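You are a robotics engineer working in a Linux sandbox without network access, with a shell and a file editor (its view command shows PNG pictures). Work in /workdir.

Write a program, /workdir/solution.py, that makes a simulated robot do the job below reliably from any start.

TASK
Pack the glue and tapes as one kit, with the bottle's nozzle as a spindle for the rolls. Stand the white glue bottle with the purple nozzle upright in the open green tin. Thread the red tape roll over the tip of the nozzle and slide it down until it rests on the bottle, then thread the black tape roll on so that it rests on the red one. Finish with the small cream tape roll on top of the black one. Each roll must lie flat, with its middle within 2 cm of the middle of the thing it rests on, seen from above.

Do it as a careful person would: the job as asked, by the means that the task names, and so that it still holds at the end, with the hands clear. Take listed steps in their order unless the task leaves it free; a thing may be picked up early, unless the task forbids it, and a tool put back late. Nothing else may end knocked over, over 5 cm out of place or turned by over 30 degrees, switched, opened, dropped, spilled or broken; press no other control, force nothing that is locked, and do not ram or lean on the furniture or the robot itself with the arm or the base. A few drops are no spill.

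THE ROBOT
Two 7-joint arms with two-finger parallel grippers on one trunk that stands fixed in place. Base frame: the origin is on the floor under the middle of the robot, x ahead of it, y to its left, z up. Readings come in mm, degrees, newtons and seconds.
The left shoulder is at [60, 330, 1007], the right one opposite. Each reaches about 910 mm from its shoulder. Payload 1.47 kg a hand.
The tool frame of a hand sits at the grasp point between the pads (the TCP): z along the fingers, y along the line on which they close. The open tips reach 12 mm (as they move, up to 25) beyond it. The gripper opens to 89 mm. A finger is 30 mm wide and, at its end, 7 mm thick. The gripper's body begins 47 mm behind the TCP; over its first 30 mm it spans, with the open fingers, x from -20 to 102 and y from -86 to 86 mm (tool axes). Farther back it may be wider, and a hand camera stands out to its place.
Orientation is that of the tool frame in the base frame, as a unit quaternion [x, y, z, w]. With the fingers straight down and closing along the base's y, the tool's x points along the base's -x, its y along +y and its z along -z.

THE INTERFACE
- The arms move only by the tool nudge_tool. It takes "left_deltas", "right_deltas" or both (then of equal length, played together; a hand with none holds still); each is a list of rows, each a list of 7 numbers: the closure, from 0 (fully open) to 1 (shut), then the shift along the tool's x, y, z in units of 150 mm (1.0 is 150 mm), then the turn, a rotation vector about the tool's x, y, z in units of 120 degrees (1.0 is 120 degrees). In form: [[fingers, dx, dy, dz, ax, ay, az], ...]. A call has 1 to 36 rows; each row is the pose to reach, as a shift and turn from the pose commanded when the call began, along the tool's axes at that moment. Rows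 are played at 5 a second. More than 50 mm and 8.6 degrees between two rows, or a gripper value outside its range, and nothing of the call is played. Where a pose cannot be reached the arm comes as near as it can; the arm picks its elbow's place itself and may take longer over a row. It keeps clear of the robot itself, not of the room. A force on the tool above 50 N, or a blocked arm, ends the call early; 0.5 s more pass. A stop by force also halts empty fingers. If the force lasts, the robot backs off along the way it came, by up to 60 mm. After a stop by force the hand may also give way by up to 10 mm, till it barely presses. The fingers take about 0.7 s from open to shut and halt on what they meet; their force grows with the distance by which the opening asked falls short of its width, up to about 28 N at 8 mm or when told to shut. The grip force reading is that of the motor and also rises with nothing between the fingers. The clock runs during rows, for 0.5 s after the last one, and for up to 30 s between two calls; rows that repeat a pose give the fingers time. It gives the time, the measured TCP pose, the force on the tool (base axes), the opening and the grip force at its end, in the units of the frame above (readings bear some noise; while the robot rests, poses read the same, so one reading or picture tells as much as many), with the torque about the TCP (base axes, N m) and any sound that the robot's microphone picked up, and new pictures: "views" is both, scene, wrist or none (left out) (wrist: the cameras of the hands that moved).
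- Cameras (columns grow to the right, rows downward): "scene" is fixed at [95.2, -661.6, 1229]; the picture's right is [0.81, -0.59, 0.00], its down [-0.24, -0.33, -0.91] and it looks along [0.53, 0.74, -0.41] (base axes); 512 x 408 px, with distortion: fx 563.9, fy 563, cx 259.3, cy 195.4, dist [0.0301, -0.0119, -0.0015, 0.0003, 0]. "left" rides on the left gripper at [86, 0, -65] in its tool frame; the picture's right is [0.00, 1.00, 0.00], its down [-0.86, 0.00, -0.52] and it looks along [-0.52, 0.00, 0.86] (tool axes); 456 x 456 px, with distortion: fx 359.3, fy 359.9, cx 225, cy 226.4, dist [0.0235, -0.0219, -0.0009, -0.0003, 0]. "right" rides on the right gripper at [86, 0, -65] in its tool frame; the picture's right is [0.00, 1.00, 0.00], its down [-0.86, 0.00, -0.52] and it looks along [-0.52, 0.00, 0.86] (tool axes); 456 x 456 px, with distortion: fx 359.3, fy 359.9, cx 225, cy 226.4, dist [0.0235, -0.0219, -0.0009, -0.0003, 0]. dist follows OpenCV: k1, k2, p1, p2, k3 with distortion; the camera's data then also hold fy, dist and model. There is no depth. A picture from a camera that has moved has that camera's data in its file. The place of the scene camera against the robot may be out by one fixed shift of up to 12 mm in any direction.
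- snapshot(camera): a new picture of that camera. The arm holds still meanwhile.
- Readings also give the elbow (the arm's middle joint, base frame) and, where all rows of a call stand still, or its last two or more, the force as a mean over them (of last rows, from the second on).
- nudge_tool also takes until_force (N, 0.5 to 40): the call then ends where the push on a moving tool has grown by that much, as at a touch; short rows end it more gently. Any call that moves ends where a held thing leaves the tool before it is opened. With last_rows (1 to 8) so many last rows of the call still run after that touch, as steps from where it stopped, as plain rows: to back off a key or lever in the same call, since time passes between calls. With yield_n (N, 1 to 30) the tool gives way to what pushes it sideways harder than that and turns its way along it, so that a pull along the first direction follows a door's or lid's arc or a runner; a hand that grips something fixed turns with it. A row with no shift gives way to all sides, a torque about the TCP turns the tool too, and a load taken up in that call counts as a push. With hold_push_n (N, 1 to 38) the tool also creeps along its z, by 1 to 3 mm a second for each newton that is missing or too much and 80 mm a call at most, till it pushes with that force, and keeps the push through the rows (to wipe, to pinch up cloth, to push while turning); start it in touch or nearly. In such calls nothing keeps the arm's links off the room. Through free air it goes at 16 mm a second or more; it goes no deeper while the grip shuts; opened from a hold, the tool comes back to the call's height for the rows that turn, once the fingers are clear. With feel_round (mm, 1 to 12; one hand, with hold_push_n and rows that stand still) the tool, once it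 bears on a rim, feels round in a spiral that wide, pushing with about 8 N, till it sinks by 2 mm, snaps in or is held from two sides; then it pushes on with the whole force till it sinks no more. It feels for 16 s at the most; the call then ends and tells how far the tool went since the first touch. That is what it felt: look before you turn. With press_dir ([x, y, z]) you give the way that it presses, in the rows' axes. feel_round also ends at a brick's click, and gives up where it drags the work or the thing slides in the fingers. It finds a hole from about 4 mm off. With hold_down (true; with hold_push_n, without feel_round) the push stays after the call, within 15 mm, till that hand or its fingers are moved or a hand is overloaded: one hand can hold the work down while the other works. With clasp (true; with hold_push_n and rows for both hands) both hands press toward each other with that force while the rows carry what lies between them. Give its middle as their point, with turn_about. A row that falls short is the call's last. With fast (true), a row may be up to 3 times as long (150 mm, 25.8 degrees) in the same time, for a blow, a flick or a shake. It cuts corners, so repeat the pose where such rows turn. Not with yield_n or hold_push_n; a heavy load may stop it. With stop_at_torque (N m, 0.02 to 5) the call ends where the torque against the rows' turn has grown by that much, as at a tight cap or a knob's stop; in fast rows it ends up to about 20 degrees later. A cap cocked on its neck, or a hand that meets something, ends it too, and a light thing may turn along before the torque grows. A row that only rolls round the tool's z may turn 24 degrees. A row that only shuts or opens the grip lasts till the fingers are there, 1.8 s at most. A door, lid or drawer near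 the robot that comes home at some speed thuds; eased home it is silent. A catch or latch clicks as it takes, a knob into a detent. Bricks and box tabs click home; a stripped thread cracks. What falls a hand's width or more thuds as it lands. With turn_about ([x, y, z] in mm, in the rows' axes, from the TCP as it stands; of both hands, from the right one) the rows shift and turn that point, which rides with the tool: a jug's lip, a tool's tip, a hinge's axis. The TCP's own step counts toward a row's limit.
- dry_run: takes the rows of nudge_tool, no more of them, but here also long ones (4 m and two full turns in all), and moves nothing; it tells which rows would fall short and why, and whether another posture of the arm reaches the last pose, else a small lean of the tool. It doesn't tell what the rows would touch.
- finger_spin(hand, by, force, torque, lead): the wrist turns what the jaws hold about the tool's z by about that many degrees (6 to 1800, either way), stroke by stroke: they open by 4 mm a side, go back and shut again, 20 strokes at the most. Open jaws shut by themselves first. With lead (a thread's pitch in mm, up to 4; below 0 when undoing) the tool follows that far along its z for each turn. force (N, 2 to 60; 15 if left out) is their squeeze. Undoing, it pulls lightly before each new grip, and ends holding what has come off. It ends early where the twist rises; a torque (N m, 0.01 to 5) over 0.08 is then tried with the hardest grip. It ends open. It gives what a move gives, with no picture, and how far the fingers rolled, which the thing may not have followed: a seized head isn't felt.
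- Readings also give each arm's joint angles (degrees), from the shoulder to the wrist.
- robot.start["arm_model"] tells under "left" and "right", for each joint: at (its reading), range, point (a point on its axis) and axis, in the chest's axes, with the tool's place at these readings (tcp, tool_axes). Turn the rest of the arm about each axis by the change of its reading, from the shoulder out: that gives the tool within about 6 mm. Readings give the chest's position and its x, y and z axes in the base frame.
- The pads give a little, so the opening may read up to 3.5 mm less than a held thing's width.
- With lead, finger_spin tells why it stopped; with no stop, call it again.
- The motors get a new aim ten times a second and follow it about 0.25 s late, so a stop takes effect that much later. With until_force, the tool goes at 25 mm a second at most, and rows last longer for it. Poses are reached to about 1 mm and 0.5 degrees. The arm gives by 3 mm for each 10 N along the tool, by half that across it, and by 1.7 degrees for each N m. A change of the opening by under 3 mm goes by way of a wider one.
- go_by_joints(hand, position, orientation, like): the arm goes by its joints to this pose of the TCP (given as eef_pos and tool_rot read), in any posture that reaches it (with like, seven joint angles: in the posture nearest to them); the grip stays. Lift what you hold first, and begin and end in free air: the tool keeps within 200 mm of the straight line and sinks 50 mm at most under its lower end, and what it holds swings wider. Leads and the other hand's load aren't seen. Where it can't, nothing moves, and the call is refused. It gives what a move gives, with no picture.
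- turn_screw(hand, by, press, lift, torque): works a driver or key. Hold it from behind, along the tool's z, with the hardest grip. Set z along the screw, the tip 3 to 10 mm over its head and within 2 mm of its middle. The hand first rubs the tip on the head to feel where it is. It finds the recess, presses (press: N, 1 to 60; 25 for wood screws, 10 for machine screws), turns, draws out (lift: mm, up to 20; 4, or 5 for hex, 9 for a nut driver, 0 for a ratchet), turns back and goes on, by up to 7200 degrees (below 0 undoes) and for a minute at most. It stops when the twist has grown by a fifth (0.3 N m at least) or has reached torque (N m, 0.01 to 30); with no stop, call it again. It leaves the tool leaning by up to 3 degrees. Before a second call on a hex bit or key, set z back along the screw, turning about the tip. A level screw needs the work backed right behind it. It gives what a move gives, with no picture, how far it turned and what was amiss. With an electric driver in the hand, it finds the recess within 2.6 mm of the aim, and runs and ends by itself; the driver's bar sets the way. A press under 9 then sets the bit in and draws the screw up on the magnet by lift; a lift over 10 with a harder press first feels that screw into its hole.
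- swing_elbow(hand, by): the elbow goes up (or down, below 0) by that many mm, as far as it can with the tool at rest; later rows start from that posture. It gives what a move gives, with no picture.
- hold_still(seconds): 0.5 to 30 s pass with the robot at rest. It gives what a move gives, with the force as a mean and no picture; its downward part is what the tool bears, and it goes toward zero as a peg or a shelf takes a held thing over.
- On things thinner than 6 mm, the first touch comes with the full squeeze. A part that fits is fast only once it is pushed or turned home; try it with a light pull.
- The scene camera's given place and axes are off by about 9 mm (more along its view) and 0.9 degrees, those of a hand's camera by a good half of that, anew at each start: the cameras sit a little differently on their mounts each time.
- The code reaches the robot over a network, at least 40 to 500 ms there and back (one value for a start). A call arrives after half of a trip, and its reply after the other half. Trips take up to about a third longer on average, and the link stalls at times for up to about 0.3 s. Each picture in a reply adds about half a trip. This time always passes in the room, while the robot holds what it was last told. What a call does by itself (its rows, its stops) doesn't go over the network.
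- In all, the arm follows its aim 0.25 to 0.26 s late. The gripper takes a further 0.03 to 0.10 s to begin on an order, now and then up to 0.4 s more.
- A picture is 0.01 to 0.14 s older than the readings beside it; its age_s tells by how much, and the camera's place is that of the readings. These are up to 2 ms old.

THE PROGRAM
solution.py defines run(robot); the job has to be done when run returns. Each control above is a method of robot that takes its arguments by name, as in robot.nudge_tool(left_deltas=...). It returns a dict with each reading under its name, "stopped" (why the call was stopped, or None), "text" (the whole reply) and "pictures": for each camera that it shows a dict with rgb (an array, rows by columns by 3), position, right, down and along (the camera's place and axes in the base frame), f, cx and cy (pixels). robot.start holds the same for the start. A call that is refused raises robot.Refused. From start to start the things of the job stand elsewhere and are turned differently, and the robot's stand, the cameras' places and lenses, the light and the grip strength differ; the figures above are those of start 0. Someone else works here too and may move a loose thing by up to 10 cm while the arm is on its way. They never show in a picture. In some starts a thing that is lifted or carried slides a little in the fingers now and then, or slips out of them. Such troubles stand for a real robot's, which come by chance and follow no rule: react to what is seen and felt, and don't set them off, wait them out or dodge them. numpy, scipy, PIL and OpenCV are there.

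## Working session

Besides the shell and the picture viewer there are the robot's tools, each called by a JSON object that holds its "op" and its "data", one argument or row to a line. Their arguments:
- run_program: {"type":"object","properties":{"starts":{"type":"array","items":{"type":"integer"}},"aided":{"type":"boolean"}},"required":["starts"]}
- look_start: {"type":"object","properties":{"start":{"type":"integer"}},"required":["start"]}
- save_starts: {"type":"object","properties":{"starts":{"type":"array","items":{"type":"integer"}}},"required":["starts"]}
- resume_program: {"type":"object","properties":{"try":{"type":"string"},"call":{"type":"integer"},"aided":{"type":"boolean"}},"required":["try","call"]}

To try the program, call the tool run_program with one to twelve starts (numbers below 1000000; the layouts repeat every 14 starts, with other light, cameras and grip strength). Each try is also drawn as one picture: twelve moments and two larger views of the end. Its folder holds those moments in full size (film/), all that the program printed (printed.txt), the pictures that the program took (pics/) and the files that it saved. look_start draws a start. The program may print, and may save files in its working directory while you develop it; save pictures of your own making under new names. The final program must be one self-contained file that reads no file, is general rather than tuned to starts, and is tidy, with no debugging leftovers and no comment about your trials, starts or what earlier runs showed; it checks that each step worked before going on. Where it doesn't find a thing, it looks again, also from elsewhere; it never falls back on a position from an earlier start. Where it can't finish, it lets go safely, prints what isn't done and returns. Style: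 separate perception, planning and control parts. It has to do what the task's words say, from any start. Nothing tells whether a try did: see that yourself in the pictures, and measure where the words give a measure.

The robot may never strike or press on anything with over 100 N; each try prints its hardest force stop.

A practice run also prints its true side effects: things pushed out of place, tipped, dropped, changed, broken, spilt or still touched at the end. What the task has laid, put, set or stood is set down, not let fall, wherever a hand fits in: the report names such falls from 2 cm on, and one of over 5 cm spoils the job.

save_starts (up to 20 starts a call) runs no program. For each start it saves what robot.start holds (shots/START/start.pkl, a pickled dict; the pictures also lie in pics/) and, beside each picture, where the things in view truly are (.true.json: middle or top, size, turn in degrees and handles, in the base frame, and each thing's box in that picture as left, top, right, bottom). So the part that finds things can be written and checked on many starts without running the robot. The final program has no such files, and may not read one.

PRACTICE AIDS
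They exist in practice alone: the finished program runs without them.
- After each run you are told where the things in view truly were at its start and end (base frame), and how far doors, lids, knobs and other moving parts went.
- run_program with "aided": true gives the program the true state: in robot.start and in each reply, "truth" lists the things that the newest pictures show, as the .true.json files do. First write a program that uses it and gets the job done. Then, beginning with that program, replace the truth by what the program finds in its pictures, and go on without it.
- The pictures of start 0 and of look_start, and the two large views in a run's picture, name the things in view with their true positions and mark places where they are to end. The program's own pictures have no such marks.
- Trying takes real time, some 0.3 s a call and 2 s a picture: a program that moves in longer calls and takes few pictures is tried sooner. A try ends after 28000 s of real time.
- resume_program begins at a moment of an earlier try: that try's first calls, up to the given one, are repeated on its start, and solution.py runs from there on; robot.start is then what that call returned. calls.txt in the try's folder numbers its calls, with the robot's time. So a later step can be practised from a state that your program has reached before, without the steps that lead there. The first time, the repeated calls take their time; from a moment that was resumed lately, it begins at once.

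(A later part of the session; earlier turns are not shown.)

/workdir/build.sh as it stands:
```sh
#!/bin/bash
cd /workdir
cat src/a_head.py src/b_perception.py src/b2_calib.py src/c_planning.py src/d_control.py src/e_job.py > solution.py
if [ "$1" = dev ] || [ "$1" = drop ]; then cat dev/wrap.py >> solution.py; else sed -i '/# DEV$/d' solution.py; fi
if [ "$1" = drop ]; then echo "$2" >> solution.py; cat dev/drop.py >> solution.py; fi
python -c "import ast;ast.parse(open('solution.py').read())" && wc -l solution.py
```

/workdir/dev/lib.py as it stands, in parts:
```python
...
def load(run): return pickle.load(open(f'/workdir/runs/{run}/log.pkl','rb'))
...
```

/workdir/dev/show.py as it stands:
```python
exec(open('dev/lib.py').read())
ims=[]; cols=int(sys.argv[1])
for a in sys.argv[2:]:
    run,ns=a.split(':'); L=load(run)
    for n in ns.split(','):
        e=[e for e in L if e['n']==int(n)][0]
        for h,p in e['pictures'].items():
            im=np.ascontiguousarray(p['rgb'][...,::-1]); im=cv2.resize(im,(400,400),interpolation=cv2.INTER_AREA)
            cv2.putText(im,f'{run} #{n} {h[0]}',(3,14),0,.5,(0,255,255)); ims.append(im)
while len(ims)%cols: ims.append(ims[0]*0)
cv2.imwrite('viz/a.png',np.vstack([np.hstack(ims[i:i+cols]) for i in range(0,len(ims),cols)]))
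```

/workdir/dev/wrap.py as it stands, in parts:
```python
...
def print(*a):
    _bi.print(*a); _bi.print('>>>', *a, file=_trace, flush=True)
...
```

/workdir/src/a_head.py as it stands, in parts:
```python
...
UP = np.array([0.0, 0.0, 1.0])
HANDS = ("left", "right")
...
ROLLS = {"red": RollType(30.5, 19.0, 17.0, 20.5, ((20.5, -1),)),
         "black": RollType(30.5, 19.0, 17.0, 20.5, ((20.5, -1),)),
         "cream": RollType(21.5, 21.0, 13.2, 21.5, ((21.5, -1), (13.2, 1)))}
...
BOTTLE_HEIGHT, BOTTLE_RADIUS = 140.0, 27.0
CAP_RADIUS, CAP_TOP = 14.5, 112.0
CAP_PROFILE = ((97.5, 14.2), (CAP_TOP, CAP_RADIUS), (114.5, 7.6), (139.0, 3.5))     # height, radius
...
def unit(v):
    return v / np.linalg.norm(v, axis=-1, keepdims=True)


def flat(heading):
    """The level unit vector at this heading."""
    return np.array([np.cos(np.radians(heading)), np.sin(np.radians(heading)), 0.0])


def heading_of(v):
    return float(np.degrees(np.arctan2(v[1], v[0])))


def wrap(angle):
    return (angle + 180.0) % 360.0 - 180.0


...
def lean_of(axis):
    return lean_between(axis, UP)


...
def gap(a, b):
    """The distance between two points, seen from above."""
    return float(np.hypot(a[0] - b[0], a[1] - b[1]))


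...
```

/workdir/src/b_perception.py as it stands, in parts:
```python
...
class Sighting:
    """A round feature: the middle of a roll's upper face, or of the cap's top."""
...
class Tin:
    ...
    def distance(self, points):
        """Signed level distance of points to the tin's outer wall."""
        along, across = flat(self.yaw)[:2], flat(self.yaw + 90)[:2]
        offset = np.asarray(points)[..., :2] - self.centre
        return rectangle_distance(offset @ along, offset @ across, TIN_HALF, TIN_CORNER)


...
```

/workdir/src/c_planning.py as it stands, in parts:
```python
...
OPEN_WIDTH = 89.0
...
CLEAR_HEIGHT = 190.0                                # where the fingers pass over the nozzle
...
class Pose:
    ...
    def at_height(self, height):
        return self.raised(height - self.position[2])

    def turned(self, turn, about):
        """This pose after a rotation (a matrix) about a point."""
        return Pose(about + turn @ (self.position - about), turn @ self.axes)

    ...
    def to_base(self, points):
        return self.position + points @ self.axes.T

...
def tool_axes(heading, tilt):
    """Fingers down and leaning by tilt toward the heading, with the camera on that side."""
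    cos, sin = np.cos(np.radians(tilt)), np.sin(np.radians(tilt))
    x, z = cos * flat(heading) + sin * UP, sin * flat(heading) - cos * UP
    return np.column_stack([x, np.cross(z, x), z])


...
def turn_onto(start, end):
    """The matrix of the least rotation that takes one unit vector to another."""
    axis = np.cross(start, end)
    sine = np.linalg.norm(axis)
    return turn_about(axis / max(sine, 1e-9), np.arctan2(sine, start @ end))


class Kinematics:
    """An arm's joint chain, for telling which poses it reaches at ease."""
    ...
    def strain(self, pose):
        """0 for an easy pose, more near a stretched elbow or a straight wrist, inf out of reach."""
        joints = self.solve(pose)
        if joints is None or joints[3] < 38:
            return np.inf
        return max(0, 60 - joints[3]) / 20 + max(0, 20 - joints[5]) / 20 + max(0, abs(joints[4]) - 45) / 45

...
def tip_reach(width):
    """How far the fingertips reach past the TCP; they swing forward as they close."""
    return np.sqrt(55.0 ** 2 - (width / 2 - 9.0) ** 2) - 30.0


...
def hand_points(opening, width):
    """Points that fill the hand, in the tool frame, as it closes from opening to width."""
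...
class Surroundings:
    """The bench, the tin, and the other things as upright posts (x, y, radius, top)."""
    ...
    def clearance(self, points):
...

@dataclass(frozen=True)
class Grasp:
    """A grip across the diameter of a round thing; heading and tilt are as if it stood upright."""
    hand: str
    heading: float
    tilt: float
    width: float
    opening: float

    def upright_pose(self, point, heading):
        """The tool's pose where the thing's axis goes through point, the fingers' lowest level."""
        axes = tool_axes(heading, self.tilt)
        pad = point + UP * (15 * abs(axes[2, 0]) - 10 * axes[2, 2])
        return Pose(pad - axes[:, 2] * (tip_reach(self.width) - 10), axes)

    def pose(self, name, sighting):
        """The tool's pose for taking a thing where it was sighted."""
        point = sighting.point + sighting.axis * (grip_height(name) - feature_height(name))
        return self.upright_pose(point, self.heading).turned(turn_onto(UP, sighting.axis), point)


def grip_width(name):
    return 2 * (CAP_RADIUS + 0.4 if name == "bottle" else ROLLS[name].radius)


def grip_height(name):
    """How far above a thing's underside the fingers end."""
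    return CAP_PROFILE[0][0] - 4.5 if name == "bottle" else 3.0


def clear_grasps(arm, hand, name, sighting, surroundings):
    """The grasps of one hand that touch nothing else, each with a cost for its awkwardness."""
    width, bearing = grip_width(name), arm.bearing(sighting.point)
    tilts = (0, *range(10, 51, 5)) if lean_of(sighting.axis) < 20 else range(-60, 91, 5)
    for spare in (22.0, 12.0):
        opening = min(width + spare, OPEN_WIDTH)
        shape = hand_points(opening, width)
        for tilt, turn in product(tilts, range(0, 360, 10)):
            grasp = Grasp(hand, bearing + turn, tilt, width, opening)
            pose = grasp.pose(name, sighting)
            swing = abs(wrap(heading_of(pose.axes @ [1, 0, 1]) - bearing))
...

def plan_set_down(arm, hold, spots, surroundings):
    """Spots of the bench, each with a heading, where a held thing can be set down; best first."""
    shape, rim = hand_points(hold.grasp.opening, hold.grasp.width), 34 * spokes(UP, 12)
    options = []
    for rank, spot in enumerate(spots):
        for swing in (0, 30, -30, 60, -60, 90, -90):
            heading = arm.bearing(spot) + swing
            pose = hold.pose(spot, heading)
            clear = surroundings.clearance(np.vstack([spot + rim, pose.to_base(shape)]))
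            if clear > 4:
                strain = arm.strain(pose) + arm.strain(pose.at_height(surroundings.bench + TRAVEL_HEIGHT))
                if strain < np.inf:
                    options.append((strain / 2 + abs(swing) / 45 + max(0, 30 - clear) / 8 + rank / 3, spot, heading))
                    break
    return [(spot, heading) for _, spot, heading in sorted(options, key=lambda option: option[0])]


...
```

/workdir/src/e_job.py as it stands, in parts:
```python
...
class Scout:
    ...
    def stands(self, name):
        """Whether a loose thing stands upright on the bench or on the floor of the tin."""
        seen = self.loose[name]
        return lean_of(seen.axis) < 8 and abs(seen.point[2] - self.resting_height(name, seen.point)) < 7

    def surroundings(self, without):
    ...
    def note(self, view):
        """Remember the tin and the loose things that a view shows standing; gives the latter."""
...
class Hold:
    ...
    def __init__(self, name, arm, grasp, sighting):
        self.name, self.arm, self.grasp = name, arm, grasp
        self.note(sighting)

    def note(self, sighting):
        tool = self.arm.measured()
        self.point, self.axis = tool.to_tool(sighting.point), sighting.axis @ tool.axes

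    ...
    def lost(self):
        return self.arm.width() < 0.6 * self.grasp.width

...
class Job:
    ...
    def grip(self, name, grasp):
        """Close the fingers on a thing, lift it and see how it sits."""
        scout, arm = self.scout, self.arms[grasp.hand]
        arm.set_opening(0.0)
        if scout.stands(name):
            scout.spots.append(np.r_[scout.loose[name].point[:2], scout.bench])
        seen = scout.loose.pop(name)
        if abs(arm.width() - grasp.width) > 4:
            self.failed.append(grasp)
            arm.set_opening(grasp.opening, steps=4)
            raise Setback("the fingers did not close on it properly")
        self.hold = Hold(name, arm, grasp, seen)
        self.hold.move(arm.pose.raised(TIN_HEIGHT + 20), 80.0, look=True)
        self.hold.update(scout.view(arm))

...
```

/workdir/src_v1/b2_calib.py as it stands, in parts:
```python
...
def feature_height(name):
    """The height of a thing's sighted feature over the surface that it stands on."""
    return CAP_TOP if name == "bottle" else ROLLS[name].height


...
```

{"op": "run_program", "data": {
  "starts": [0,1,2,4,6,7,8,9],
  "aided": true
}}

```text
start 0: the program ran to its end; ended at 784 s after 202 calls; force stops 0; side effects: glue bottle tipped; glue bottle was dropped, not set down; picture: runs/015_start0/film.png
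truly, at the start (base frame, mm): glue bottle middle [535.0, -128.0, 820.0], turned -100.0 degrees; battery tin top [597.0, 68.0, 754.0], turned 46.0 degrees; insulating tape middle [617.0, 265.0, 759.0], turned 96.0 degrees; insulating tape middle [733.0, 253.0, 759.0], turned 41.0 degrees; paper tape roll middle [610.0, -310.0, 760.0], turned 150.0 degrees; battery tin middle [597.0, 68.0, 775.0], turned 46.0 degrees
truly, at the end (base frame, mm): glue bottle middle [610.0, 81.0, 771.0], turned -9.0 degrees; battery tin top [598.0, 69.0, 754.0], turned 46.0 degrees; insulating tape middle [617.0, 265.0, 759.0], turned 96.0 degrees; insulating tape middle [733.0, 253.0, 759.0], turned 41.0 degrees; paper tape roll middle [610.0, -310.0, 760.0], turned 150.0 degrees; anticlockwise propeller middle [739.0, 685.0, 980.0], turned -90.0 degrees; front left motor middle [739.0, 685.0, 948.0], turned to 0.0 degrees (shut 0.0, open 360.0)
truly, parts that move: transmitter power switch slides from 0 (shut) to 8 (open) mm: 0 at the start, 0 to 0 on the way, 0 at the end; roll trim slider slides from -8 (shut) to 8 (open) mm: -0 at the start, -0 to -0 on the way, -0 at the end; pitch stick turns from 0 (shut) to 24 (open) degrees: 0 at the start, 0 to 0 on the way, 0 at the end; yaw trim slider slides from -8 (shut) to 8 (open) mm: -0 at the start, -0 to -0 on the way, -0 at the end; pitch trim slider slides from -8 (shut) to 8 (open) mm: -0 at the start, -0 to -0 on the way, -0 at the end; roll gimbal turns from 0 (shut) to 24 (open) degrees: -0 at the start, -0 to -0 on the way, -0 at the end; throttle stick turns from -24 (shut) to 24 (open) degrees: -24 at the start, -24 to -24 on the way, -24 at the end; throttle trim slider slides from -8 (shut) to 8 (open) mm: -0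 at the start, -0 to -0 on the way, -0 at the end
While standing the glue bottle in the tin: it slipped out of the fingers.
While standing the glue bottle in the tin: no hand can get at it.
While standing the glue bottle in the tin: no hand can get at it.
While standing the glue bottle in the tin: no hand can get at it.
While standing the glue bottle in the tin: no hand can get at it.
While standing the glue bottle in the tin: no hand can get at it.
While standing the glue bottle in the tin: no hand can get at it.
While standing the glue bottle in the tin: no hand can get at it.
While standing the glue bottle in the tin: no hand can get at it.
While standing the glue bottle in the tin: no hand can get at it.
While standing the glue bottle in the tin: no hand can get at it.
While standing the glue bottle in the tin: no hand can get at it.
While standing the glue bottle in the tin: no hand can get at it.
While standing the glue bottle in the tin: no hand can get at it.
While standing the glue bottle in the tin: no hand can get at it.
Gave up: too much went wrong.
Not done: standing the glue bottle in the tin.
Not done: threading the red roll onto the bottle.
Not done: threading the black roll onto the red one.
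Not done: laying the cream roll on the black one.

start 1: the program ran to its end; ended at 346 s after 140 calls; force stops 0; side effects: none; picture: runs/015_start1/film.png
truly, at the start (base frame, mm): glue bottle middle [490.0, -40.0, 820.0], turned 35.0 degrees; battery tin top [620.0, 20.0, 754.0], turned -90.0 degrees; insulating tape middle [711.0, 336.0, 759.0], turned 84.0 degrees; insulating tape middle [547.0, 154.0, 759.0], turned 94.0 degrees; paper tape roll middle [514.0, 39.0, 760.0], turned -171.0 degrees; battery tin middle [620.0, 20.0, 775.0], turned -90.0 degrees; anticlockwise propeller middle [739.0, 685.0, 980.0], turned -90.0 degrees; earphone splitter middle [766.0, 424.0, 753.0], turned 165.0 degrees
truly, at the end (base frame, mm): glue bottle middle [621.0, 20.0, 824.0], turned 41.0 degrees; battery tin top [621.0, 20.0, 754.0], turned -90.0 degrees; insulating tape middle [621.0, 19.0, 845.0], turned 52.0 degrees; insulating tape middle [623.0, 19.0, 864.0], turned 95.0 degrees; paper tape roll middle [622.0, 19.0, 884.0], turned 178.0 degrees; anticlockwise propeller middle [739.0, 685.0, 980.0], turned -90.0 degrees
truly, parts that move: transmitter power switch slides from 0 (shut) to 8 (open) mm: 0 at the start, 0 to 0 on the way, 0 at the end; roll trim slider slides from -8 (shut) to 8 (open) mm: -0 at the start, -0 to -0 on the way, -0 at the end; bind button slides from 0 (shut) to 2 (open) mm: -0 at the start, -0 to -0 on the way, -0 at the end; front right motor turns from 0 (shut) to 360 (open) degrees: -0 at the start, -0 to -0 on the way, -0 at the end; pitch stick turns from 0 (shut) to 24 (open) degrees: 0 at the start, 0 to 0 on the way, 0 at the end; yaw trim slider slides from -8 (shut) to 8 (open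) mm: -0 at the start, -0 to -0 on the way, -0 at the end; pitch trim slider slides from -8 (shut) to 8 (open) mm: -0 at the start, -0 to -0 on the way, -0 at the end; sprung minus contact slides from 0 (shut) to 5 (open) mm: -0 at the start, -0 to -0 on the way, -0 at the end
While standing the glue bottle in the tin: it slipped out of the fingers.
While standing the glue bottle in the tin: it slipped out of the fingers.

start 2: the program ran to its end; ended at 764 s after 217 calls; force stops 0; side effects: glue bottle tipped; glue bottle was dropped, not set down; picture: runs/015_start2/film.png
truly, at the start (base frame, mm): glue bottle middle [695.0, -245.0, 820.0], turned -152.0 degrees; battery tin top [582.0, 17.0, 754.0], turned -19.0 degrees; insulating tape middle [649.0, 161.0, 759.0], turned 13.0 degrees; insulating tape middle [542.0, 185.0, 759.0], turned 24.0 degrees; paper tape roll middle [534.0, -112.0, 760.0], turned -95.0 degrees; battery tin middle [582.0, 17.0, 775.0], turned -19.0 degrees
truly, at the end (base frame, mm): glue bottle middle [623.0, 16.0, 790.0], turned 152.0 degrees; battery tin top [584.0, 19.0, 754.0], turned -18.0 degrees; insulating tape middle [649.0, 161.0, 759.0], turned 13.0 degrees; insulating tape middle [542.0, 185.0, 759.0], turned 24.0 degrees; paper tape roll middle [534.0, -112.0, 760.0], turned -95.0 degrees
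truly, parts that move: transmitter power switch slides from 0 (shut) to 8 (open) mm: 0 at the start, 0 to 0 on the way, 0 at the end; roll trim slider slides from -8 (shut) to 8 (open) mm: -0 at the start, -0 to -0 on the way, -0 at the end; bind button slides from 0 (shut) to 2 (open) mm: -0 at the start, -0 to -0 on the way, -0 at the end; pitch stick turns from 0 (shut) to 24 (open) degrees: 0 at the start, 0 to 0 on the way, 0 at the end; yaw trim slider slides from -8 (shut) to 8 (open) mm: -0 at the start, -0 to -0 on the way, -0 at the end; roll gimbal turns from 0 (shut) to 24 (open) degrees: -0 at the start, -0 to -0 on the way, -0 at the end; antenna turns from 0 (shut) to 90 (open) degrees: 0 at the start, 0 to 0 on the way, 0 at the end
While standing the glue bottle in the tin: it slipped out of the fingers.
While standing the glue bottle in the tin: no hand can get at it.
While standing the glue bottle in the tin: no hand can get at it.
While standing the glue bottle in the tin: no hand can get at it.
While standing the glue bottle in the tin: no hand can get at it.
While standing the glue bottle in the tin: no hand can get at it.
While standing the glue bottle in the tin: no hand can get at it.
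While standing the glue bottle in the tin: no hand can get at it.
While standing the glue bottle in the tin: no hand can get at it.
While standing the glue bottle in the tin: no hand can get at it.
While standing the glue bottle in the tin: no hand can get at it.
While standing the glue bottle in the tin: no hand can get at it.
While standing the glue bottle in the tin: no hand can get at it.
While standing the glue bottle in the tin: no hand can get at it.
While standing the glue bottle in the tin: no hand can get at it.
Gave up: too much went wrong.
Not done: standing the glue bottle in the tin.
Not done: threading the red roll onto the bottle.
Not done: threading the black roll onto the red one.
Not done: laying the cream roll on the black one.

start 4: the program ran to its end; ended at 294 s after 105 calls; force stops 0; side effects: none; picture: runs/015_start4/film.png
truly, at the start (base frame, mm): glue bottle middle [715.0, -363.0, 820.0], turned -178.0 degrees; battery tin top [666.0, 21.0, 754.0], turned -125.0 degrees; insulating tape middle [671.0, 258.0, 759.0], turned 140.0 degrees; insulating tape middle [862.0, 298.0, 759.0], turned -89.0 degrees; paper tape roll middle [698.0, -278.0, 760.0], turned 83.0 degrees; battery tin middle [666.0, 21.0, 775.0], turned -125.0 degrees
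truly, at the end (base frame, mm): glue bottle middle [667.0, 20.0, 824.0], turned -139.0 degrees; battery tin top [666.0, 21.0, 754.0], turned -125.0 degrees; insulating tape middle [668.0, 20.0, 845.0], turned 121.0 degrees; insulating tape middle [666.0, 20.0, 864.0], turned -113.0 degrees; paper tape roll middle [665.0, 20.0, 884.0], turned 108.0 degrees
truly, parts that move: transmitter power switch slides from 0 (shut) to 8 (open) mm: 0 at the start, 0 to 0 on the way, 0 at the end; bind button slides from 0 (shut) to 2 (open) mm: -0 at the start, -0 to -0 on the way, -0 at the end; roll trim slider slides from -8 (shut) to 8 (open) mm: -0 at the start, -0 to -0 on the way, -0 at the end; pitch stick turns from 0 (shut) to 24 (open) degrees: 0 at the start, 0 to 0 on the way, 0 at the end; pitch trim slider slides from -8 (shut) to 8 (open) mm: -0 at the start, -0 to -0 on the way, -0 at the end; throttle trim slider slides from -8 (shut) to 8 (open) mm: -0 at the start, -0 to -0 on the way, -0 at the end; roll gimbal turns from 0 (shut) to 24 (open) degrees: -0 at the start, -0 to -0 on the way, -0 at the end; right channel knob turns from 0 (shut) to 270 (open) degrees: 0 at the start, 0 to 0 on the way, 0 at the end
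While standing the glue bottle in the tin: it slipped out of the fingers.

start 6: the program ran to its end; ended at 424 s after 153 calls; force stops 0; side effects: none; picture: runs/015_start6/film.png
truly, at the start (base frame, mm): glue bottle middle [803.0, -406.0, 820.0], turned 103.0 degrees; battery tin top [720.0, 20.0, 754.0], turned -90.0 degrees; insulating tape middle [596.0, 106.0, 759.0], turned -110.0 degrees; insulating tape middle [858.0, 306.0, 759.0], turned 62.0 degrees; paper tape roll middle [570.0, -190.0, 760.0], turned 6.0 degrees
truly, at the end (base frame, mm): glue bottle middle [720.0, 20.0, 824.0], turned -72.0 degrees; battery tin top [720.0, 21.0, 754.0], turned -90.0 degrees; insulating tape middle [721.0, 20.0, 845.0], turned -112.0 degrees; insulating tape middle [720.0, 19.0, 864.0], turned 38.0 degrees; paper tape roll middle [720.0, 21.0, 884.0], turned 19.0 degrees
truly, parts that move: transmitter power switch slides from 0 (shut) to 8 (open) mm: 0 at the start, 0 to 0 on the way, 0 at the end; roll trim slider slides from -8 (shut) to 8 (open) mm: -0 at the start, -0 to -0 on the way, -0 at the end; bind button slides from 0 (shut) to 2 (open) mm: -0 at the start, -0 to -0 on the way, -0 at the end; pitch stick turns from 0 (shut) to 24 (open) degrees: 0 at the start, 0 to 0 on the way, 0 at the end; roll gimbal turns from 0 (shut) to 24 (open) degrees: -0 at the start, -0 to -0 on the way, -0 at the end; pitch trim slider slides from -8 (shut) to 8 (open) mm: -0 at the start, -0 to -0 on the way, -0 at the end; yaw trim slider slides from -8 (shut) to 8 (open) mm: -0 at the start, -0 to -0 on the way, -0 at the end; sprung minus contact slides from 0 (shut) to 5 (open) mm: -0 at the start, -0 to -0 on the way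, -0 at the end
While standing the glue bottle in the tin: it slipped out of the fingers.
hold unseen bottle
While standing the glue bottle in the tin: it slipped out of the fingers.

start 7: the program ran to its end; ended at 287 s after 116 calls; force stops 0; side effects: none; picture: runs/015_start7/film.png
truly, at the start (base frame, mm): glue bottle middle [706.0, -168.0, 820.0], turned 56.0 degrees; battery tin top [685.0, 24.0, 754.0], turned 130.0 degrees; insulating tape middle [605.0, 352.0, 759.0], turned -69.0 degrees; insulating tape middle [719.0, 455.0, 759.0], turned 11.0 degrees; paper tape roll middle [673.0, -317.0, 760.0], turned 163.0 degrees; battery tin middle [685.0, 24.0, 775.0], turned 130.0 degrees
truly, at the end (base frame, mm): glue bottle middle [686.0, 24.0, 824.0], turned 76.0 degrees; battery tin top [685.0, 24.0, 754.0], turned 130.0 degrees; insulating tape middle [686.0, 24.0, 845.0], turned -97.0 degrees; insulating tape middle [686.0, 25.0, 864.0], turned -26.0 degrees; paper tape roll middle [687.0, 24.0, 884.0], turned -169.0 degrees
truly, parts that move: transmitter power switch slides from 0 (shut) to 8 (open) mm: 0 at the start, 0 to 0 on the way, 0 at the end
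While standing the glue bottle in the tin: it slipped out of the fingers.

start 8: the program ran to its end; ended at 279 s after 112 calls; force stops 0; side effects: none; picture: runs/015_start8/film.png
truly, at the start (base frame, mm): glue bottle middle [608.0, -388.0, 820.0], turned 176.0 degrees; battery tin top [532.0, -96.0, 754.0], turned -178.0 degrees; insulating tape middle [495.0, 66.0, 759.0], turned 18.0 degrees; insulating tape middle [642.0, 119.0, 759.0], turned -129.0 degrees; paper tape roll middle [582.0, -308.0, 760.0], turned -130.0 degrees; battery tin middle [532.0, -96.0, 775.0], turned -178.0 degrees
truly, at the end (base frame, mm): glue bottle middle [532.0, -96.0, 824.0], turned -150.0 degrees; battery tin top [532.0, -96.0, 754.0], turned -178.0 degrees; insulating tape middle [532.0, -96.0, 845.0], turned 50.0 degrees; insulating tape middle [533.0, -96.0, 864.0], turned -151.0 degrees; paper tape roll middle [533.0, -97.0, 884.0], turned -107.0 degrees; battery tin middle [532.0, -96.0, 775.0], turned -178.0 degrees
truly, parts that move: transmitter power switch slides from 0 (shut) to 8 (open) mm: 0 at the start, 0 to 0 on the way, 0 at the end; roll trim slider slides from -8 (shut) to 8 (open) mm: -0 at the start, -0 to -0 on the way, -0 at the end; yaw trim slider slides from -8 (shut) to 8 (open) mm: -0 at the start, -0 to -0 on the way, -0 at the end; pitch stick turns from 0 (shut) to 24 (open) degrees: 0 at the start, 0 to 0 on the way, 0 at the end; pitch trim slider slides from -8 (shut) to 8 (open) mm: -0 at the start, -0 to -0 on the way, -0 at the end; throttle stick turns from -24 (shut) to 24 (open) degrees: -24 at the start, -24 to -24 on the way, -24 at the end; throttle trim slider slides from -8 (shut) to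 8 (open) mm: -0 at the start, -0 to -0 on the way, -0 at the end; roll gimbal turns from 0 (shut) to 24 (open) degrees: -0 at the start, -0 to -0 on the way, -0 at the end
While standing the glue bottle in the tin: it slipped out of the fingers.

start 9: the program ran to its end; ended at 434 s after 168 calls; force stops 0; side effects: none; picture: runs/015_start9/film.png
truly, at the start (base frame, mm): glue bottle middle [626.0, -53.0, 820.0], turned 173.0 degrees; battery tin top [713.0, 91.0, 754.0], turned 90.0 degrees; insulating tape middle [648.0, 357.0, 759.0], turned 65.0 degrees; insulating tape middle [615.0, 246.0, 759.0], turned -137.0 degrees; paper tape roll middle [653.0, -151.0, 760.0], turned -136.0 degrees; battery tin middle [713.0, 91.0, 775.0], turned 90.0 degrees
truly, at the end (base frame, mm): glue bottle middle [715.0, 90.0, 824.0], turned -120.0 degrees; battery tin top [714.0, 90.0, 754.0], turned 90.0 degrees; insulating tape middle [715.0, 90.0, 845.0], turned 42.0 degrees; insulating tape middle [717.0, 90.0, 864.0], turned -149.0 degrees; paper tape roll middle [716.0, 90.0, 884.0], turned -112.0 degrees
While standing the glue bottle in the tin: it slipped out of the fingers.
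While standing the glue bottle in the tin: it slipped out of the fingers.
While laying the cream roll on the black one: it slipped out of the fingers.
```

```bash
cd /workdir && for r in runs/015_*; do echo == $r; grep -A1 -E "DROPPED|inspect|aside|hold " $r/trace.txt | grep -v "^#" | grep -v '^--' | cut -c1-260 | head -14; done; grep -n -B1 -A12 DROPPED runs/015_start0/trace.txt | cut -c1-200
```

```text
== runs/015_start0
... DROPPED bottle carry 68 [('glu', [610.0, 81.0, 771.0], 90), ('ins', [617.0, 265.0, 759.0], 0), ('ins', [733.0, 253.0, 759.0], 0), ('pap', [610.0, -310.0, 760.0], 0), ('bat', [598.0, 69.0, 775.0], 0)]
>>> While standing the glue bottle in the tin: it slipped out of the fingers.
... inspect bottle 9 Sighting(point=array([616.40464443, 124.82580672, 771.64403456]), axis=array([ 0.15574492,  0.98398632, -0.0866859 ]), support=np.float64(0.8611111111111112))
... plan bottle None
... inspect bottle 7 Sighting(point=array([616.64628022, 124.64300275, 771.8181064 ]), axis=array([ 0.15643134,  0.98517678, -0.07039854]), support=np.float64(0.8611111111111112))
... plan bottle None
... inspect bottle 8 Sighting(point=array([616.58587371, 125.1245727 , 771.54662167]), axis=array([ 0.16200888,  0.98432331, -0.06971905]), support=np.float64(0.8333333333333334))
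... plan bottle None
... inspect bottle 9 Sighting(point=array([616.4191499 , 125.01035777, 771.83708134]), axis=array([ 0.16895298,  0.98260747, -0.07705487]), support=np.float64(0.875))
... plan bottle None
... inspect bottle 7 Sighting(point=array([616.64303041, 125.35076691, 772.17855571]), axis=array([ 0.16367529,  0.98343713, -0.07785768]), support=np.float64(0.8888888888888888))
... plan bottle None
... inspect bottle 11 Sighting(point=array([616.33117501, 124.11630791, 770.576332  ]), axis=array([ 0.16481339,  0.98631683, -0.00395579]), support=np.float64(0.7083333333333334))
... plan bottle None
== runs/015_start1
... DROPPED bottle carry 103 [('glu', [530.0, -20.0, 820.0], 0), ('ins', [711.0, 336.0, 759.0], 0), ('ins', [547.0, 154.0, 759.0], 0), ('pap', [514.0, 39.0, 760.0], 0), ('bat', [621.0, 20.0, 775.0], 0)]
>>> While standing the glue bottle in the tin: it slipped out of the fingers.
== runs/015_start2
... DROPPED bottle carry 81 [('glu', [623.0, 16.0, 790.0], 73), ('ins', [649.0, 161.0, 759.0], 0), ('ins', [542.0, 185.0, 759.0], 0), ('pap', [534.0, -112.0, 760.0], 0), ('bat', [584.0, 19.0, 775.0], 0)]
>>> While standing the glue bottle in the tin: it slipped out of the fingers.
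... inspect bottle 18 Sighting(point=array([645.07570399,  51.02571695, 806.54385693]), axis=array([0.48273828, 0.81998777, 0.30754481]), support=np.float64(0.8333333333333334))
... plan bottle None
... inspect bottle 18 Sighting(point=array([644.85748212,  50.26965673, 806.22760412]), axis=array([0.47973603, 0.81952934, 0.31340867]), support=np.float64(0.8194444444444444))
... plan bottle None
... inspect bottle 18 Sighting(point=array([645.21239352,  51.25307149, 806.67289467]), axis=array([0.48239293, 0.82077491, 0.30598301]), support=np.float64(0.8333333333333334))
... plan bottle None
... inspect bottle 18 Sighting(point=array([645.22511976,  51.07534231, 806.38940046]), axis=array([0.48092181, 0.82221238, 0.30443558]), support=np.float64(0.8055555555555556))
... plan bottle None
... inspect bottle 18 Sighting(point=array([645.22056362,  50.98509132, 806.51511982]), axis=array([0.47908666, 0.81896449, 0.31586886]), support=np.float64(0.8055555555555556))
... plan bottle None
... inspect bottle 17 Sighting(point=array([644.97970447,  51.10188352, 806.14736487]), axis=array([0.48094865, 0.81599284, 0.32069313]), support=np.float64(0.8194444444444444))
... plan bottle None
== runs/015_start4
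... DROPPED bottle carry 128 [('glu', [683.0, -108.0, 820.0], 0), ('ins', [671.0, 258.0, 759.0], 0), ('ins', [862.0, 298.0, 759.0], 0), ('pap', [698.0, -278.0, 760.0], 0), ('bat', [666.0, 21.0, 775.0], 0)]
>>> While standing the glue bottle in the tin: it slipped out of the fingers.
== runs/015_start6
... DROPPED bottle carry 115 [('glu', [675.0, -153.0, 767.0], 90), ('ins', [596.0, 106.0, 759.0], 0), ('ins', [858.0, 306.0, 759.0], 0), ('pap', [570.0, -190.0, 760.0], 0), ('bat', [720.0, 21.0, 775.0], 0)]
>>> While standing the glue bottle in the tin: it slipped out of the fingers.
      T glu [675, -153, 767] t90 | ins [596, 106, 759] t0 | ins [858, 306, 759] t0 | pap [570, -190, 760] t0
      T glu [675, -153, 767] t90 | ins [596, 106, 759] t0 | ins [858, 306, 759] t0 | pap [570, -190, 760] t0 | bat [720, 21, 775] t0
... inspect bottle 9 Sighting(point=array([ 642.44869222, -182.12013042,  767.75439279]), axis=array([-0.76231671, -0.64632619,  0.03369991]), support=np.float64(0.7777777777777778))
... plan bottle Grasp(hand='right', heading=224.2363225617775, tilt=55, width=29.8, opening=51.8)
>>> hold unseen bottle
... aside [(array([ 804., -405.,  749.]), -6), (array([ 700., -150.,  749.]), 16), (array([721., 205., 749.]), 39)]
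      T glu [675, -156, 983] t90 | ins [596, 106, 759] t0 | ins [858, 306, 759] t0 | pap [570, -190, 760] t0 | bat [720, 21, 775] t0
      T glu [803, -406, 948] t2 | ins [596, 106, 759] t0 | ins [858, 306, 759] t0 | pap [570, -190, 760] t0
      T glu [802, -406, 877] t2 | ins [596, 106, 759] t0 | ins [858, 306, 759] t0 | pap [570, -190, 760] t0
... hold changed bottle [ 2.6 -0.3 -0.4] 3.4 0.96
      T glu [803, -406, 867] t2 | ins [596, 106, 759] t0 | ins [858, 306, 759] t0 | pap [570, -190, 760] t0
      T glu [805, -405, 820] t0 | ins [596, 106, 759] t0 | ins [858, 306, 759] t0 | pap [570, -190, 760] t0
== runs/015_start7
... DROPPED bottle carry 130 [('glu', [702.0, -133.0, 820.0], 0), ('ins', [605.0, 352.0, 759.0], 0), ('ins', [719.0, 455.0, 759.0], 0), ('pap', [673.0, -317.0, 760.0], 0), ('bat', [685.0, 24.0, 775.0], 0)]
>>> While standing the glue bottle in the tin: it slipped out of the fingers.
== runs/015_start8
... DROPPED bottle carry 95 [('glu', [559.0, -191.0, 820.0], 0), ('ins', [495.0, 66.0, 759.0], 0), ('ins', [642.0, 119.0, 759.0], 0), ('pap', [582.0, -308.0, 760.0], 0), ('bat', [532.0, -96.0, 775.0], 0)]
>>> While standing the glue bottle in the tin: it slipped out of the fingers.
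== runs/015_start9
... DROPPED bottle carry 51 [('glu', [733.0, 31.0, 796.0], 66), ('ins', [648.0, 357.0, 759.0], 0), ('ins', [615.0, 246.0, 759.0], 0), ('pap', [653.0, -151.0, 760.0], 0), ('bat', [714.0, 90.0, 775.0], 0)]
>>> While standing the glue bottle in the tin: it slipped out of the fingers.
... inspect bottle 18 Sighting(point=array([768.50465655,  16.96264842, 814.53288441]), axis=array([ 0.84141606, -0.36331913,  0.40002279]), support=np.float64(0.8611111111111112))
... plan bottle Grasp(hand='left', heading=-23.851104198343027, tilt=85, width=29.8, opening=51.8)
... aside [(array([626., -54., 750.]), -34), (array([681., 225., 750.]), -10)]
      T glu [714, 40, 968] t66 | ins [648, 357, 759] t0 | ins [615, 246, 759] t0 | pap [653, -151, 760] t0 | bat [714, 90, 775] t0
      T glu [626, -54, 957] t0 | ins [648, 357, 759] t0 | ins [615, 246, 759] t0 | pap [653, -151, 760] t0 | bat [714, 90, 775] t0
      T glu [626, -54, 878] t0 | ins [648, 357, 759] t0 | ins [615, 246, 759] t0 | pap [653, -151, 760] t0 | bat [714, 90, 775] t0
      T glu [626, -53, 867] t0 | ins [648, 357, 759] t0 | ins [615, 246, 759] t0 | pap [653, -151, 760] t0 | bat [714, 90, 775] t0
      T glu [626, -54, 820] t0 | ins [648, 357, 759] t0 | ins [615, 246, 759] t0 | pap [653, -151, 760] t0 | bat [714, 90, 775] t0
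... hold changed red [-0.2  0.  -5.6] 0.9 1.0
45-#32 aim/carry r t107.0 [592, 62, 942] w0.0 Fz-0.1 pic
46:... DROPPED bottle carry 68 [('glu', [610.0, 81.0, 771.0], 90), ('ins', [617.0, 265.0, 759.0], 0), ('ins', [733.0, 253.0, 759.0], 0), ('pap', [610.0, -310.0, 760.0], 0), ('bat', [598.0, 69.0, 775.0
47->>> While standing the glue bottle in the tin: it slipped out of the fingers.
48-#33 start_over/let_go/set_opening r t108.9 [592, 62, 942] w89.0 Fz0.0
49-#34 survey/travel r t110.0 [591, 64, 1000] w89.0 Fz0.2
50-#35 survey/travel/travel r t111.5 [620, -257, 1071] w89.0 Fz-0.8
51-#36 survey/view/picture r t111.5 [620, -257, 1071] w89.0 Fz-0.8 pic
52-#37 park/travel/travel r t115.1 [430, -400, 1070] w89.0 Fz-0.3
53-      T glu [610, 81, 771] t90 | ins [617, 265, 759] t0 | ins [733, 253, 759] t0 | pap [610, -310, 760] t0
54-#38 survey/travel/travel l t116.6 [621, 254, 1070] w88.9 Fz0.1
55-      T glu [610, 81, 771] t90 | ins [617, 265, 759] t0 | ins [733, 253, 759] t0 | pap [610, -310, 760] t0 | bat [598, 69, 775] t0
56-#39 survey/view/picture l t116.6 [621, 254, 1070] w88.9 Fz0.1 pic
57-#40 inspect/look_round l t123.7 [459, -9, 965] w88.9 Fz-0.1 pic
58-#41 inspect/look_round l t132.1 [701, 192, 966] w88.9 Fz-0.7 pic
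```

```bash
cd /workdir && python - <<'EOF'
import json
for t in json.load(open('shots/0/pics/000_scene.true.json'))['things']:
    if t['name'] in ('glue bottle','insulating tape','paper tape roll','battery tin'): print(t)
EOF
python dev/show.py 3 015_start0:40,41,43 015_start2:40,42,44; cat dev/t_plan.py; grep -n "grip_width\|grip_height\|BOTTLE_RADIUS" src/* dev/*.py
```

```text
{'name': 'glue bottle', 'centre': [535.0, -128.0, 820.0], 'size': [53.0, 34.0, 140.0], 'yaw': -100.0, 'tilt': 0, 'foot_top_z': [750.0, 890.0], 'box': [272, 224, 302, 320]}
{'name': 'battery tin', 'top': [597.0, 68.0, 754.0], 'size': [164.0, 124.0], 'yaw': 46.0}
{'name': 'insulating tape', 'centre': [617.0, 265.0, 759.0], 'size': [62.0, 62.0, 19.0], 'yaw': 96.0, 'tilt': 0, 'foot_top_z': [750.0, 769.0], 'box': [183, 192, 213, 213]}
{'name': 'insulating tape', 'centre': [733.0, 253.0, 759.0], 'size': [62.0, 62.0, 19.0], 'yaw': 41.0, 'tilt': 0, 'foot_top_z': [750.0, 769.0], 'box': [233, 181, 263, 201]}
{'name': 'paper tape roll', 'centre': [610.0, -310.0, 760.0], 'size': [43.0, 41.0, 21.0], 'yaw': 150.0, 'tilt': 0, 'foot_top_z': [750.0, 771.0], 'box': [404, 334, 440, 369]}
{'name': 'battery tin', 'centre': [597.0, 68.0, 775.0], 'size': [170.0, 130.0, 50.0], 'yaw': 46.0, 'tilt': 0, 'foot_top_z': [750.0, 800.0], 'box': [197, 200, 286, 273]}
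exec(open('dev/lib.py').read())
S=pickle.load(open('shots/0/start.pkl','rb')); K={h:Kinematics(S,h) for h in HANDS}
sur=Surroundings(750,Tin(np.array([620.,200]),20),[])
for name,z in (('bottle',767),('bottle',776),('cream',771.5),('red',780.5)):
  for x,y in ((520,-100),(680,-200),(760,-300),(830,-300)):
    row=[];t0=time.time()
    for az in range(0,360,45):
        g=plan_grasp(K,name,Sighting(np.array([x,y,z]),flat(az),1),[np.array([650,-100,750.])],sur,[])
        row.append(g and f'{g.hand[0]}{g.tilt}')
    print(name,z,(x,y),row,round((time.time()-t0)/8,1))
t0=time.time(); print(plan_grasp(K,'red',Sighting(np.array([700,400,769.]),UP,1),[np.array([620,200,836.])],sur,[]),time.time()-t0)
src/a_head.py:39:BOTTLE_HEIGHT, BOTTLE_RADIUS = 140.0, 27.0
src/c_planning.py:194:        point = sighting.point + sighting.axis * (grip_height(name) - feature_height(name))
src/c_planning.py:198:def grip_width(name):
src/c_planning.py:202:def grip_height(name):
src/c_planning.py:209:    width, bearing = grip_width(name), arm.bearing(sighting.point)
src/c_planning.py:245:            goal_strain[key] = max(arm.strain(grasp.upright_pose(goal + UP * grip_height(name), arm.bearing(goal)))
dev/events.py:8:            inhand=n!='tin' and abs(w-grip_width(n))<5 and np.linalg.norm(c-T.position)<(75 if n=='bottle' else 35)
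dev/mkcap.py:12:        held=abs(e[e['hand']+'_gripper_width']-grip_width('bottle'))<4 and np.linalg.norm(tool(e).position-c)<30
dev/t_all.py:13:            held=abs(e[e['hand']+'_gripper_width']-grip_width(n))<4 and np.linalg.norm(tool(e).position-c)<30
```

View /workdir/viz/a.png

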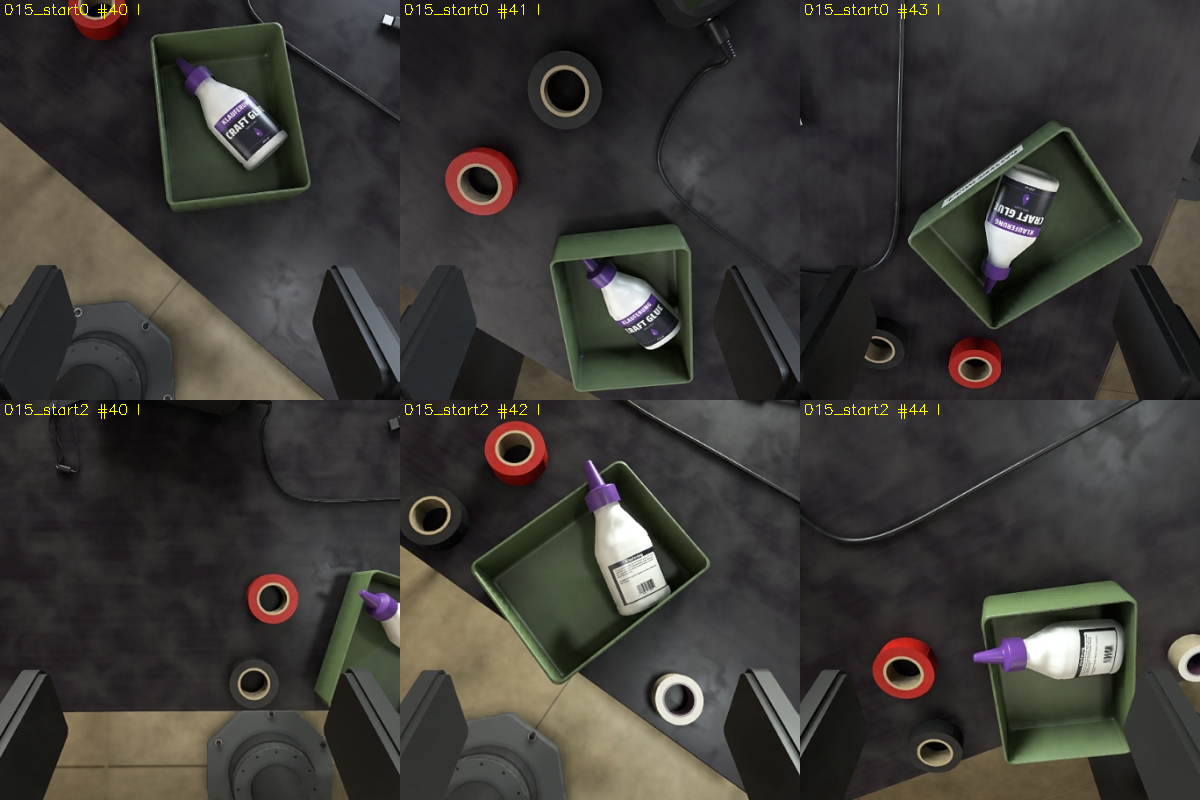

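```bash
cd /workdir && python - <<'EOF'
p='src/c_planning.py'; s=open(p).read()
a=s.index('@dataclass(frozen=True)\nclass Grasp'); b=s.index('def plan_set_down')
s=s[:a]+'''@dataclass(frozen=True)
class Grasp:
    """A grip across a thing's axis; heading and tilt are as if the thing stood upright."""
    hand: str
    heading: float
    tilt: float
    height: float                       # of the fingers' ends over the thing's underside
    width: float
    opening: float

    def upright_pose(self, foot, heading):
        """The tool's pose where the thing stands with its underside's middle at foot."""
        axes = tool_axes(heading, self.tilt)
        pad = foot + UP * (self.height + 15 * abs(axes[2, 0]) - 10 * axes[2, 2])
        return Pose(pad - axes[:, 2] * (tip_reach(self.width) - 10), axes)

    def pose(self, name, sighting):
        """The tool's pose for taking a thing where it was sighted."""
        foot = sighting.point - sighting.axis * feature_height(name)
        return self.upright_pose(foot, self.heading).turned(turn_onto(UP, sighting.axis), foot)


def grip_places(name, lean):
    """Where a thing with this lean can be gripped, best first: height and width."""
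    if name in ROLLS:
        return [(3.0, 2 * ROLLS[name].radius)]
    cap = (CAP_PROFILE[0][0] - 4.5, 2 * CAP_RADIUS + 0.8)
    return [cap, (45.0, BOTTLE_WIDTH), (25.0, BOTTLE_WIDTH)] if lean > 45 else [cap]


def clear_grasps(arm, hand, name, sighting, surroundings):
    """The grasps of one hand that touch nothing else, each with a cost for its awkwardness."""
    bearing, lean = arm.bearing(sighting.point), lean_of(sighting.axis)
    tilts = (0, *range(10, 51, 5)) if lean < 20 else range(-60, 91, 5)
    for (rank, (height, width)), spare in product(enumerate(grip_places(name, lean)), (22.0, 12.0)):
        opening = min(width + spare, OPEN_WIDTH)
        shape = hand_points(opening, width)
        for tilt, turn in product(tilts, range(0, 360, 10)):
            grasp = Grasp(hand, bearing + turn, tilt, height, width, opening)
            pose = grasp.pose(name, sighting)
            if pose.axes[2, 2] > -0.6 or abs(pose.axes[2, 1]) > 0.4:
                continue
            points = pose.to_base(shape)
            heights = np.minimum(points[:, 2] - surroundings.bench,
                                 grasp.upright_pose(np.zeros(3), 0.0).to_base(shape)[:, 2])
            if heights.min() < -1.5 or heights[shape[:, 2] < -40].min() < 12:
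                continue
            clear = surroundings.clearance(points)
            swing = abs(wrap(heading_of(pose.axes @ [1, 0, 1]) - bearing))
            if clear > 1.5:
                yield (max(0, 14 - clear) / 4 + swing / 45 + abs(tilt - 25) / 25 + (22 - spare) / 12 + rank
                       + 8 * abs(pose.axes[2, 1]) + max(0, -arm.side * sighting.point[1]) / 100), grasp


def plan_grasp(arms, name, sighting, goals, surroundings, failed):
    """The easiest clear grasp with which a thing can be lifted and brought upright to the goals
    (places of its underside); those like the failed ones come last. None if there is none."""
    options = []
    for hand, arm in arms.items():
        if gap(sighting.point, arm.shoulder) < 900:
            for cost, grasp in clear_grasps(arm, hand, name, sighting, surroundings):
                retries = sum((old.hand, old.height) == (hand, grasp.height)
                              and abs(wrap(old.heading - grasp.heading)) < 25 for old in failed)
                options.append((cost + 2 * retries, grasp))
    best, least, goal_strain = None, np.inf, {}
    for cost, grasp in sorted(options, key=lambda option: option[0]):
        if cost >= least:
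            break
        arm, pose = arms[grasp.hand], grasp.pose(name, sighting)
        key = (grasp.hand, grasp.tilt, grasp.height)
        if key not in goal_strain:
            goal_strain[key] = max(arm.strain(grasp.upright_pose(goal, arm.bearing(goal))) for goal in goals)
        cost += goal_strain[key]
        for step in (pose, pose.at_height(surroundings.bench + CLEAR_HEIGHT)):
            if cost < least:
                cost += arm.strain(step) / 2
        if cost < least:
            best, least = grasp, cost
    return best


'''+s[b:]
open(p,'w').write(s)
p='src/a_head.py'; s=open(p).read()
s=s.replace("BOTTLE_HEIGHT, BOTTLE_RADIUS = 140.0, 27.0","BOTTLE_HEIGHT, BOTTLE_WIDTH = 140.0, 53.0")
open(p,'w').write(s)
EOF
cat >> dev/lib.py <<'EOF'
def grip_width(n): return grip_places(n,0)[0][1]
EOF
cat > dev/t_plan2.py <<'EOF'
exec(open('dev/lib.py').read())
S=pickle.load(open('shots/0/start.pkl','rb')); K={h:Kinematics(S,h) for h in HANDS}
def go(tin,pt,ax,goal=(650,-200,750.)):
    t0=time.time(); sur=Surroundings(750,tin,[]); s=Sighting(np.array(pt),unit(np.array(ax)),1)
    n=sum(1 for h in K for _ in clear_grasps(K[h],h,'bottle',s,sur))
    g=plan_grasp(K,'bottle',s,[np.array(goal)],sur,[])
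    return n,g and (g.hand,g.tilt,g.height,g.opening),round(time.time()-t0,1)
print(go(Tin(np.array([598,69.]),46),[616.4,124.8,771.6],[.156,.984,-.05]))
print(go(Tin(np.array([584,19.]),-18),[645,51,806.5],[.483,.82,.307]))
rng=np.random.default_rng(0)
k=0
while k<24:
    tin=Tin(np.array([rng.uniform(530,720),rng.uniform(-90,150)]),rng.uniform(0,180))
    h=rng.uniform(0,360); lean=90 if k<12 else rng.uniform(60,74)
    ax=flat(h)*np.sin(np.radians(lean))+UP*np.cos(np.radians(lean))
    foot=np.r_[tin.centre+rng.uniform(-90,90,2),754+17*np.sin(np.radians(lean))]
    side=flat(h+90)
    body=np.array([foot+ax*a+side*b for a in (0,30,65) for b in (-24,24)]+[foot+ax*90+side*b for b in (-14,14)])
    if tin.distance(body).max()>-3: continue
    if lean==90 and tin.distance(foot+ax*140)>-5: continue
    if lean<90:
        a=np.arange(60,141); p=foot+ax*a[:,None]; i=np.flatnonzero(tin.distance(p)>-2)
        if not len(i): continue
        r=np.interp(a[i[0]],[65,97,112,114.5,140],[17,14,14.5,7.6,3.5])
        if abs(p[i[0],2]-r-800)>3: continue
    k+=1
    print(round(lean),round(h),tin.centre.round(),go(tin,foot+ax*112,ax))
EOF
python dev/t_plan2.py
```

```text
(60, ('left', 60, 45.0, 75.0), 6.1)
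(0, None, 7.3)
90 170 [546. -12.] (195, ('left', 65, 93.0, 51.8), 7.2)
90 136 [553.  12.] (11, ('left', 70, 25.0, 65.0), 8.9)
90 254 [698. 122.] (0, None, 7.7)
90 133 [694. 137.] (0, None, 6.8)
90 40 [693.  81.] (0, None, 6.1)
90 98 [688.  15.] (49, ('left', 60, 93.0, 41.8), 8.1)
90 214 [532.   9.] (186, ('left', 60, 93.0, 51.8), 7.9)
90 172 [548. -64.] (18, ('left', 65, 25.0, 75.0), 5.9)
90 356 [717. 118.] (140, None, 8.9)
90 321 [586. -33.] (174, ('left', 90, 93.0, 51.8), 7.2)
90 90 [711.  73.] (3, ('left', 70, 25.0, 65.0), 6.7)
90 156 [716. -89.] (19, ('right', 75, 93.0, 51.8), 7.0)
72 58 [718.  72.] (28, ('left', 45, 93.0, 51.8), 6.5)
72 260 [669.  72.] (552, ('left', 30, 25.0, 75.0), 8.3)
63 238 [636. 117.] (620, ('left', 25, 93.0, 51.8), 8.3)
67 68 [674. -40.] (140, ('left', 25, 45.0, 75.0), 6.5)
66 185 [705. 125.] (475, ('right', 15, 93.0, 51.8), 5.9)
73 289 [636.  65.] (19, ('left', 45, 25.0, 75.0), 6.3)
71 70 [706.  11.] (476, ('left', 40, 93.0, 51.8), 6.3)
71 325 [703.   3.] (568, ('left', 80, 45.0, 75.0), 8.2)
73 314 [680.  96.] (37, ('left', 70, 25.0, 65.0), 6.5)
67 177 [558. -39.] (442, ('right', 20, 93.0, 51.8), 6.2)
73 249 [565. 128.] (175, ('left', 35, 25.0, 75.0), 5.7)
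74 312 [692. -89.] (160, ('right', 50, 25.0, 65.0), 6.0)
```

```bash
cd /workdir && python - <<'EOF'
p='src/e_job.py'; s=open(p).read()
s=s.replace('''        self.name, self.arm, self.grasp = name, arm, grasp
        self.note(sighting)
''','''        self.name, self.arm, self.grasp = name, arm, grasp
        self.width = arm.width()
        self.note(sighting)
''')
s=s.replace("return self.arm.width() < 0.6 * self.grasp.width","return self.arm.width() < 0.6 * self.width")
s=s.replace('''        if scout.stands(name):
            scout.spots.append(np.r_[scout.loose[name].point[:2], scout.bench])
        seen = scout.loose.pop(name)
        if abs(arm.width() - grasp.width) > 4:
''','''        stood, seen = scout.stands(name), scout.loose.pop(name)
        if stood:
            scout.spots.append(np.r_[seen.point[:2], scout.bench])
        if not (grasp.width - 4 if stood else 0.55 * grasp.width) < arm.width() < grasp.width + 4:
''')
open(p,'w').write(s)
EOF
./build.sh dev; sed -n 28,36p runs/015_start0/calls.txt | cut -c1-150
```

```text
1597 solution.py
28 96.2 s nudge_tool
29 101.2 s nudge_tool
30 102.9 s nudge_tool
31 105.7 s nudge_tool
32 107.0 s nudge_tool
33 108.9 s nudge_tool
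34 110.0 s nudge_tool
35 111.5 s go_by_joints
36 111.7 s snapshot
```

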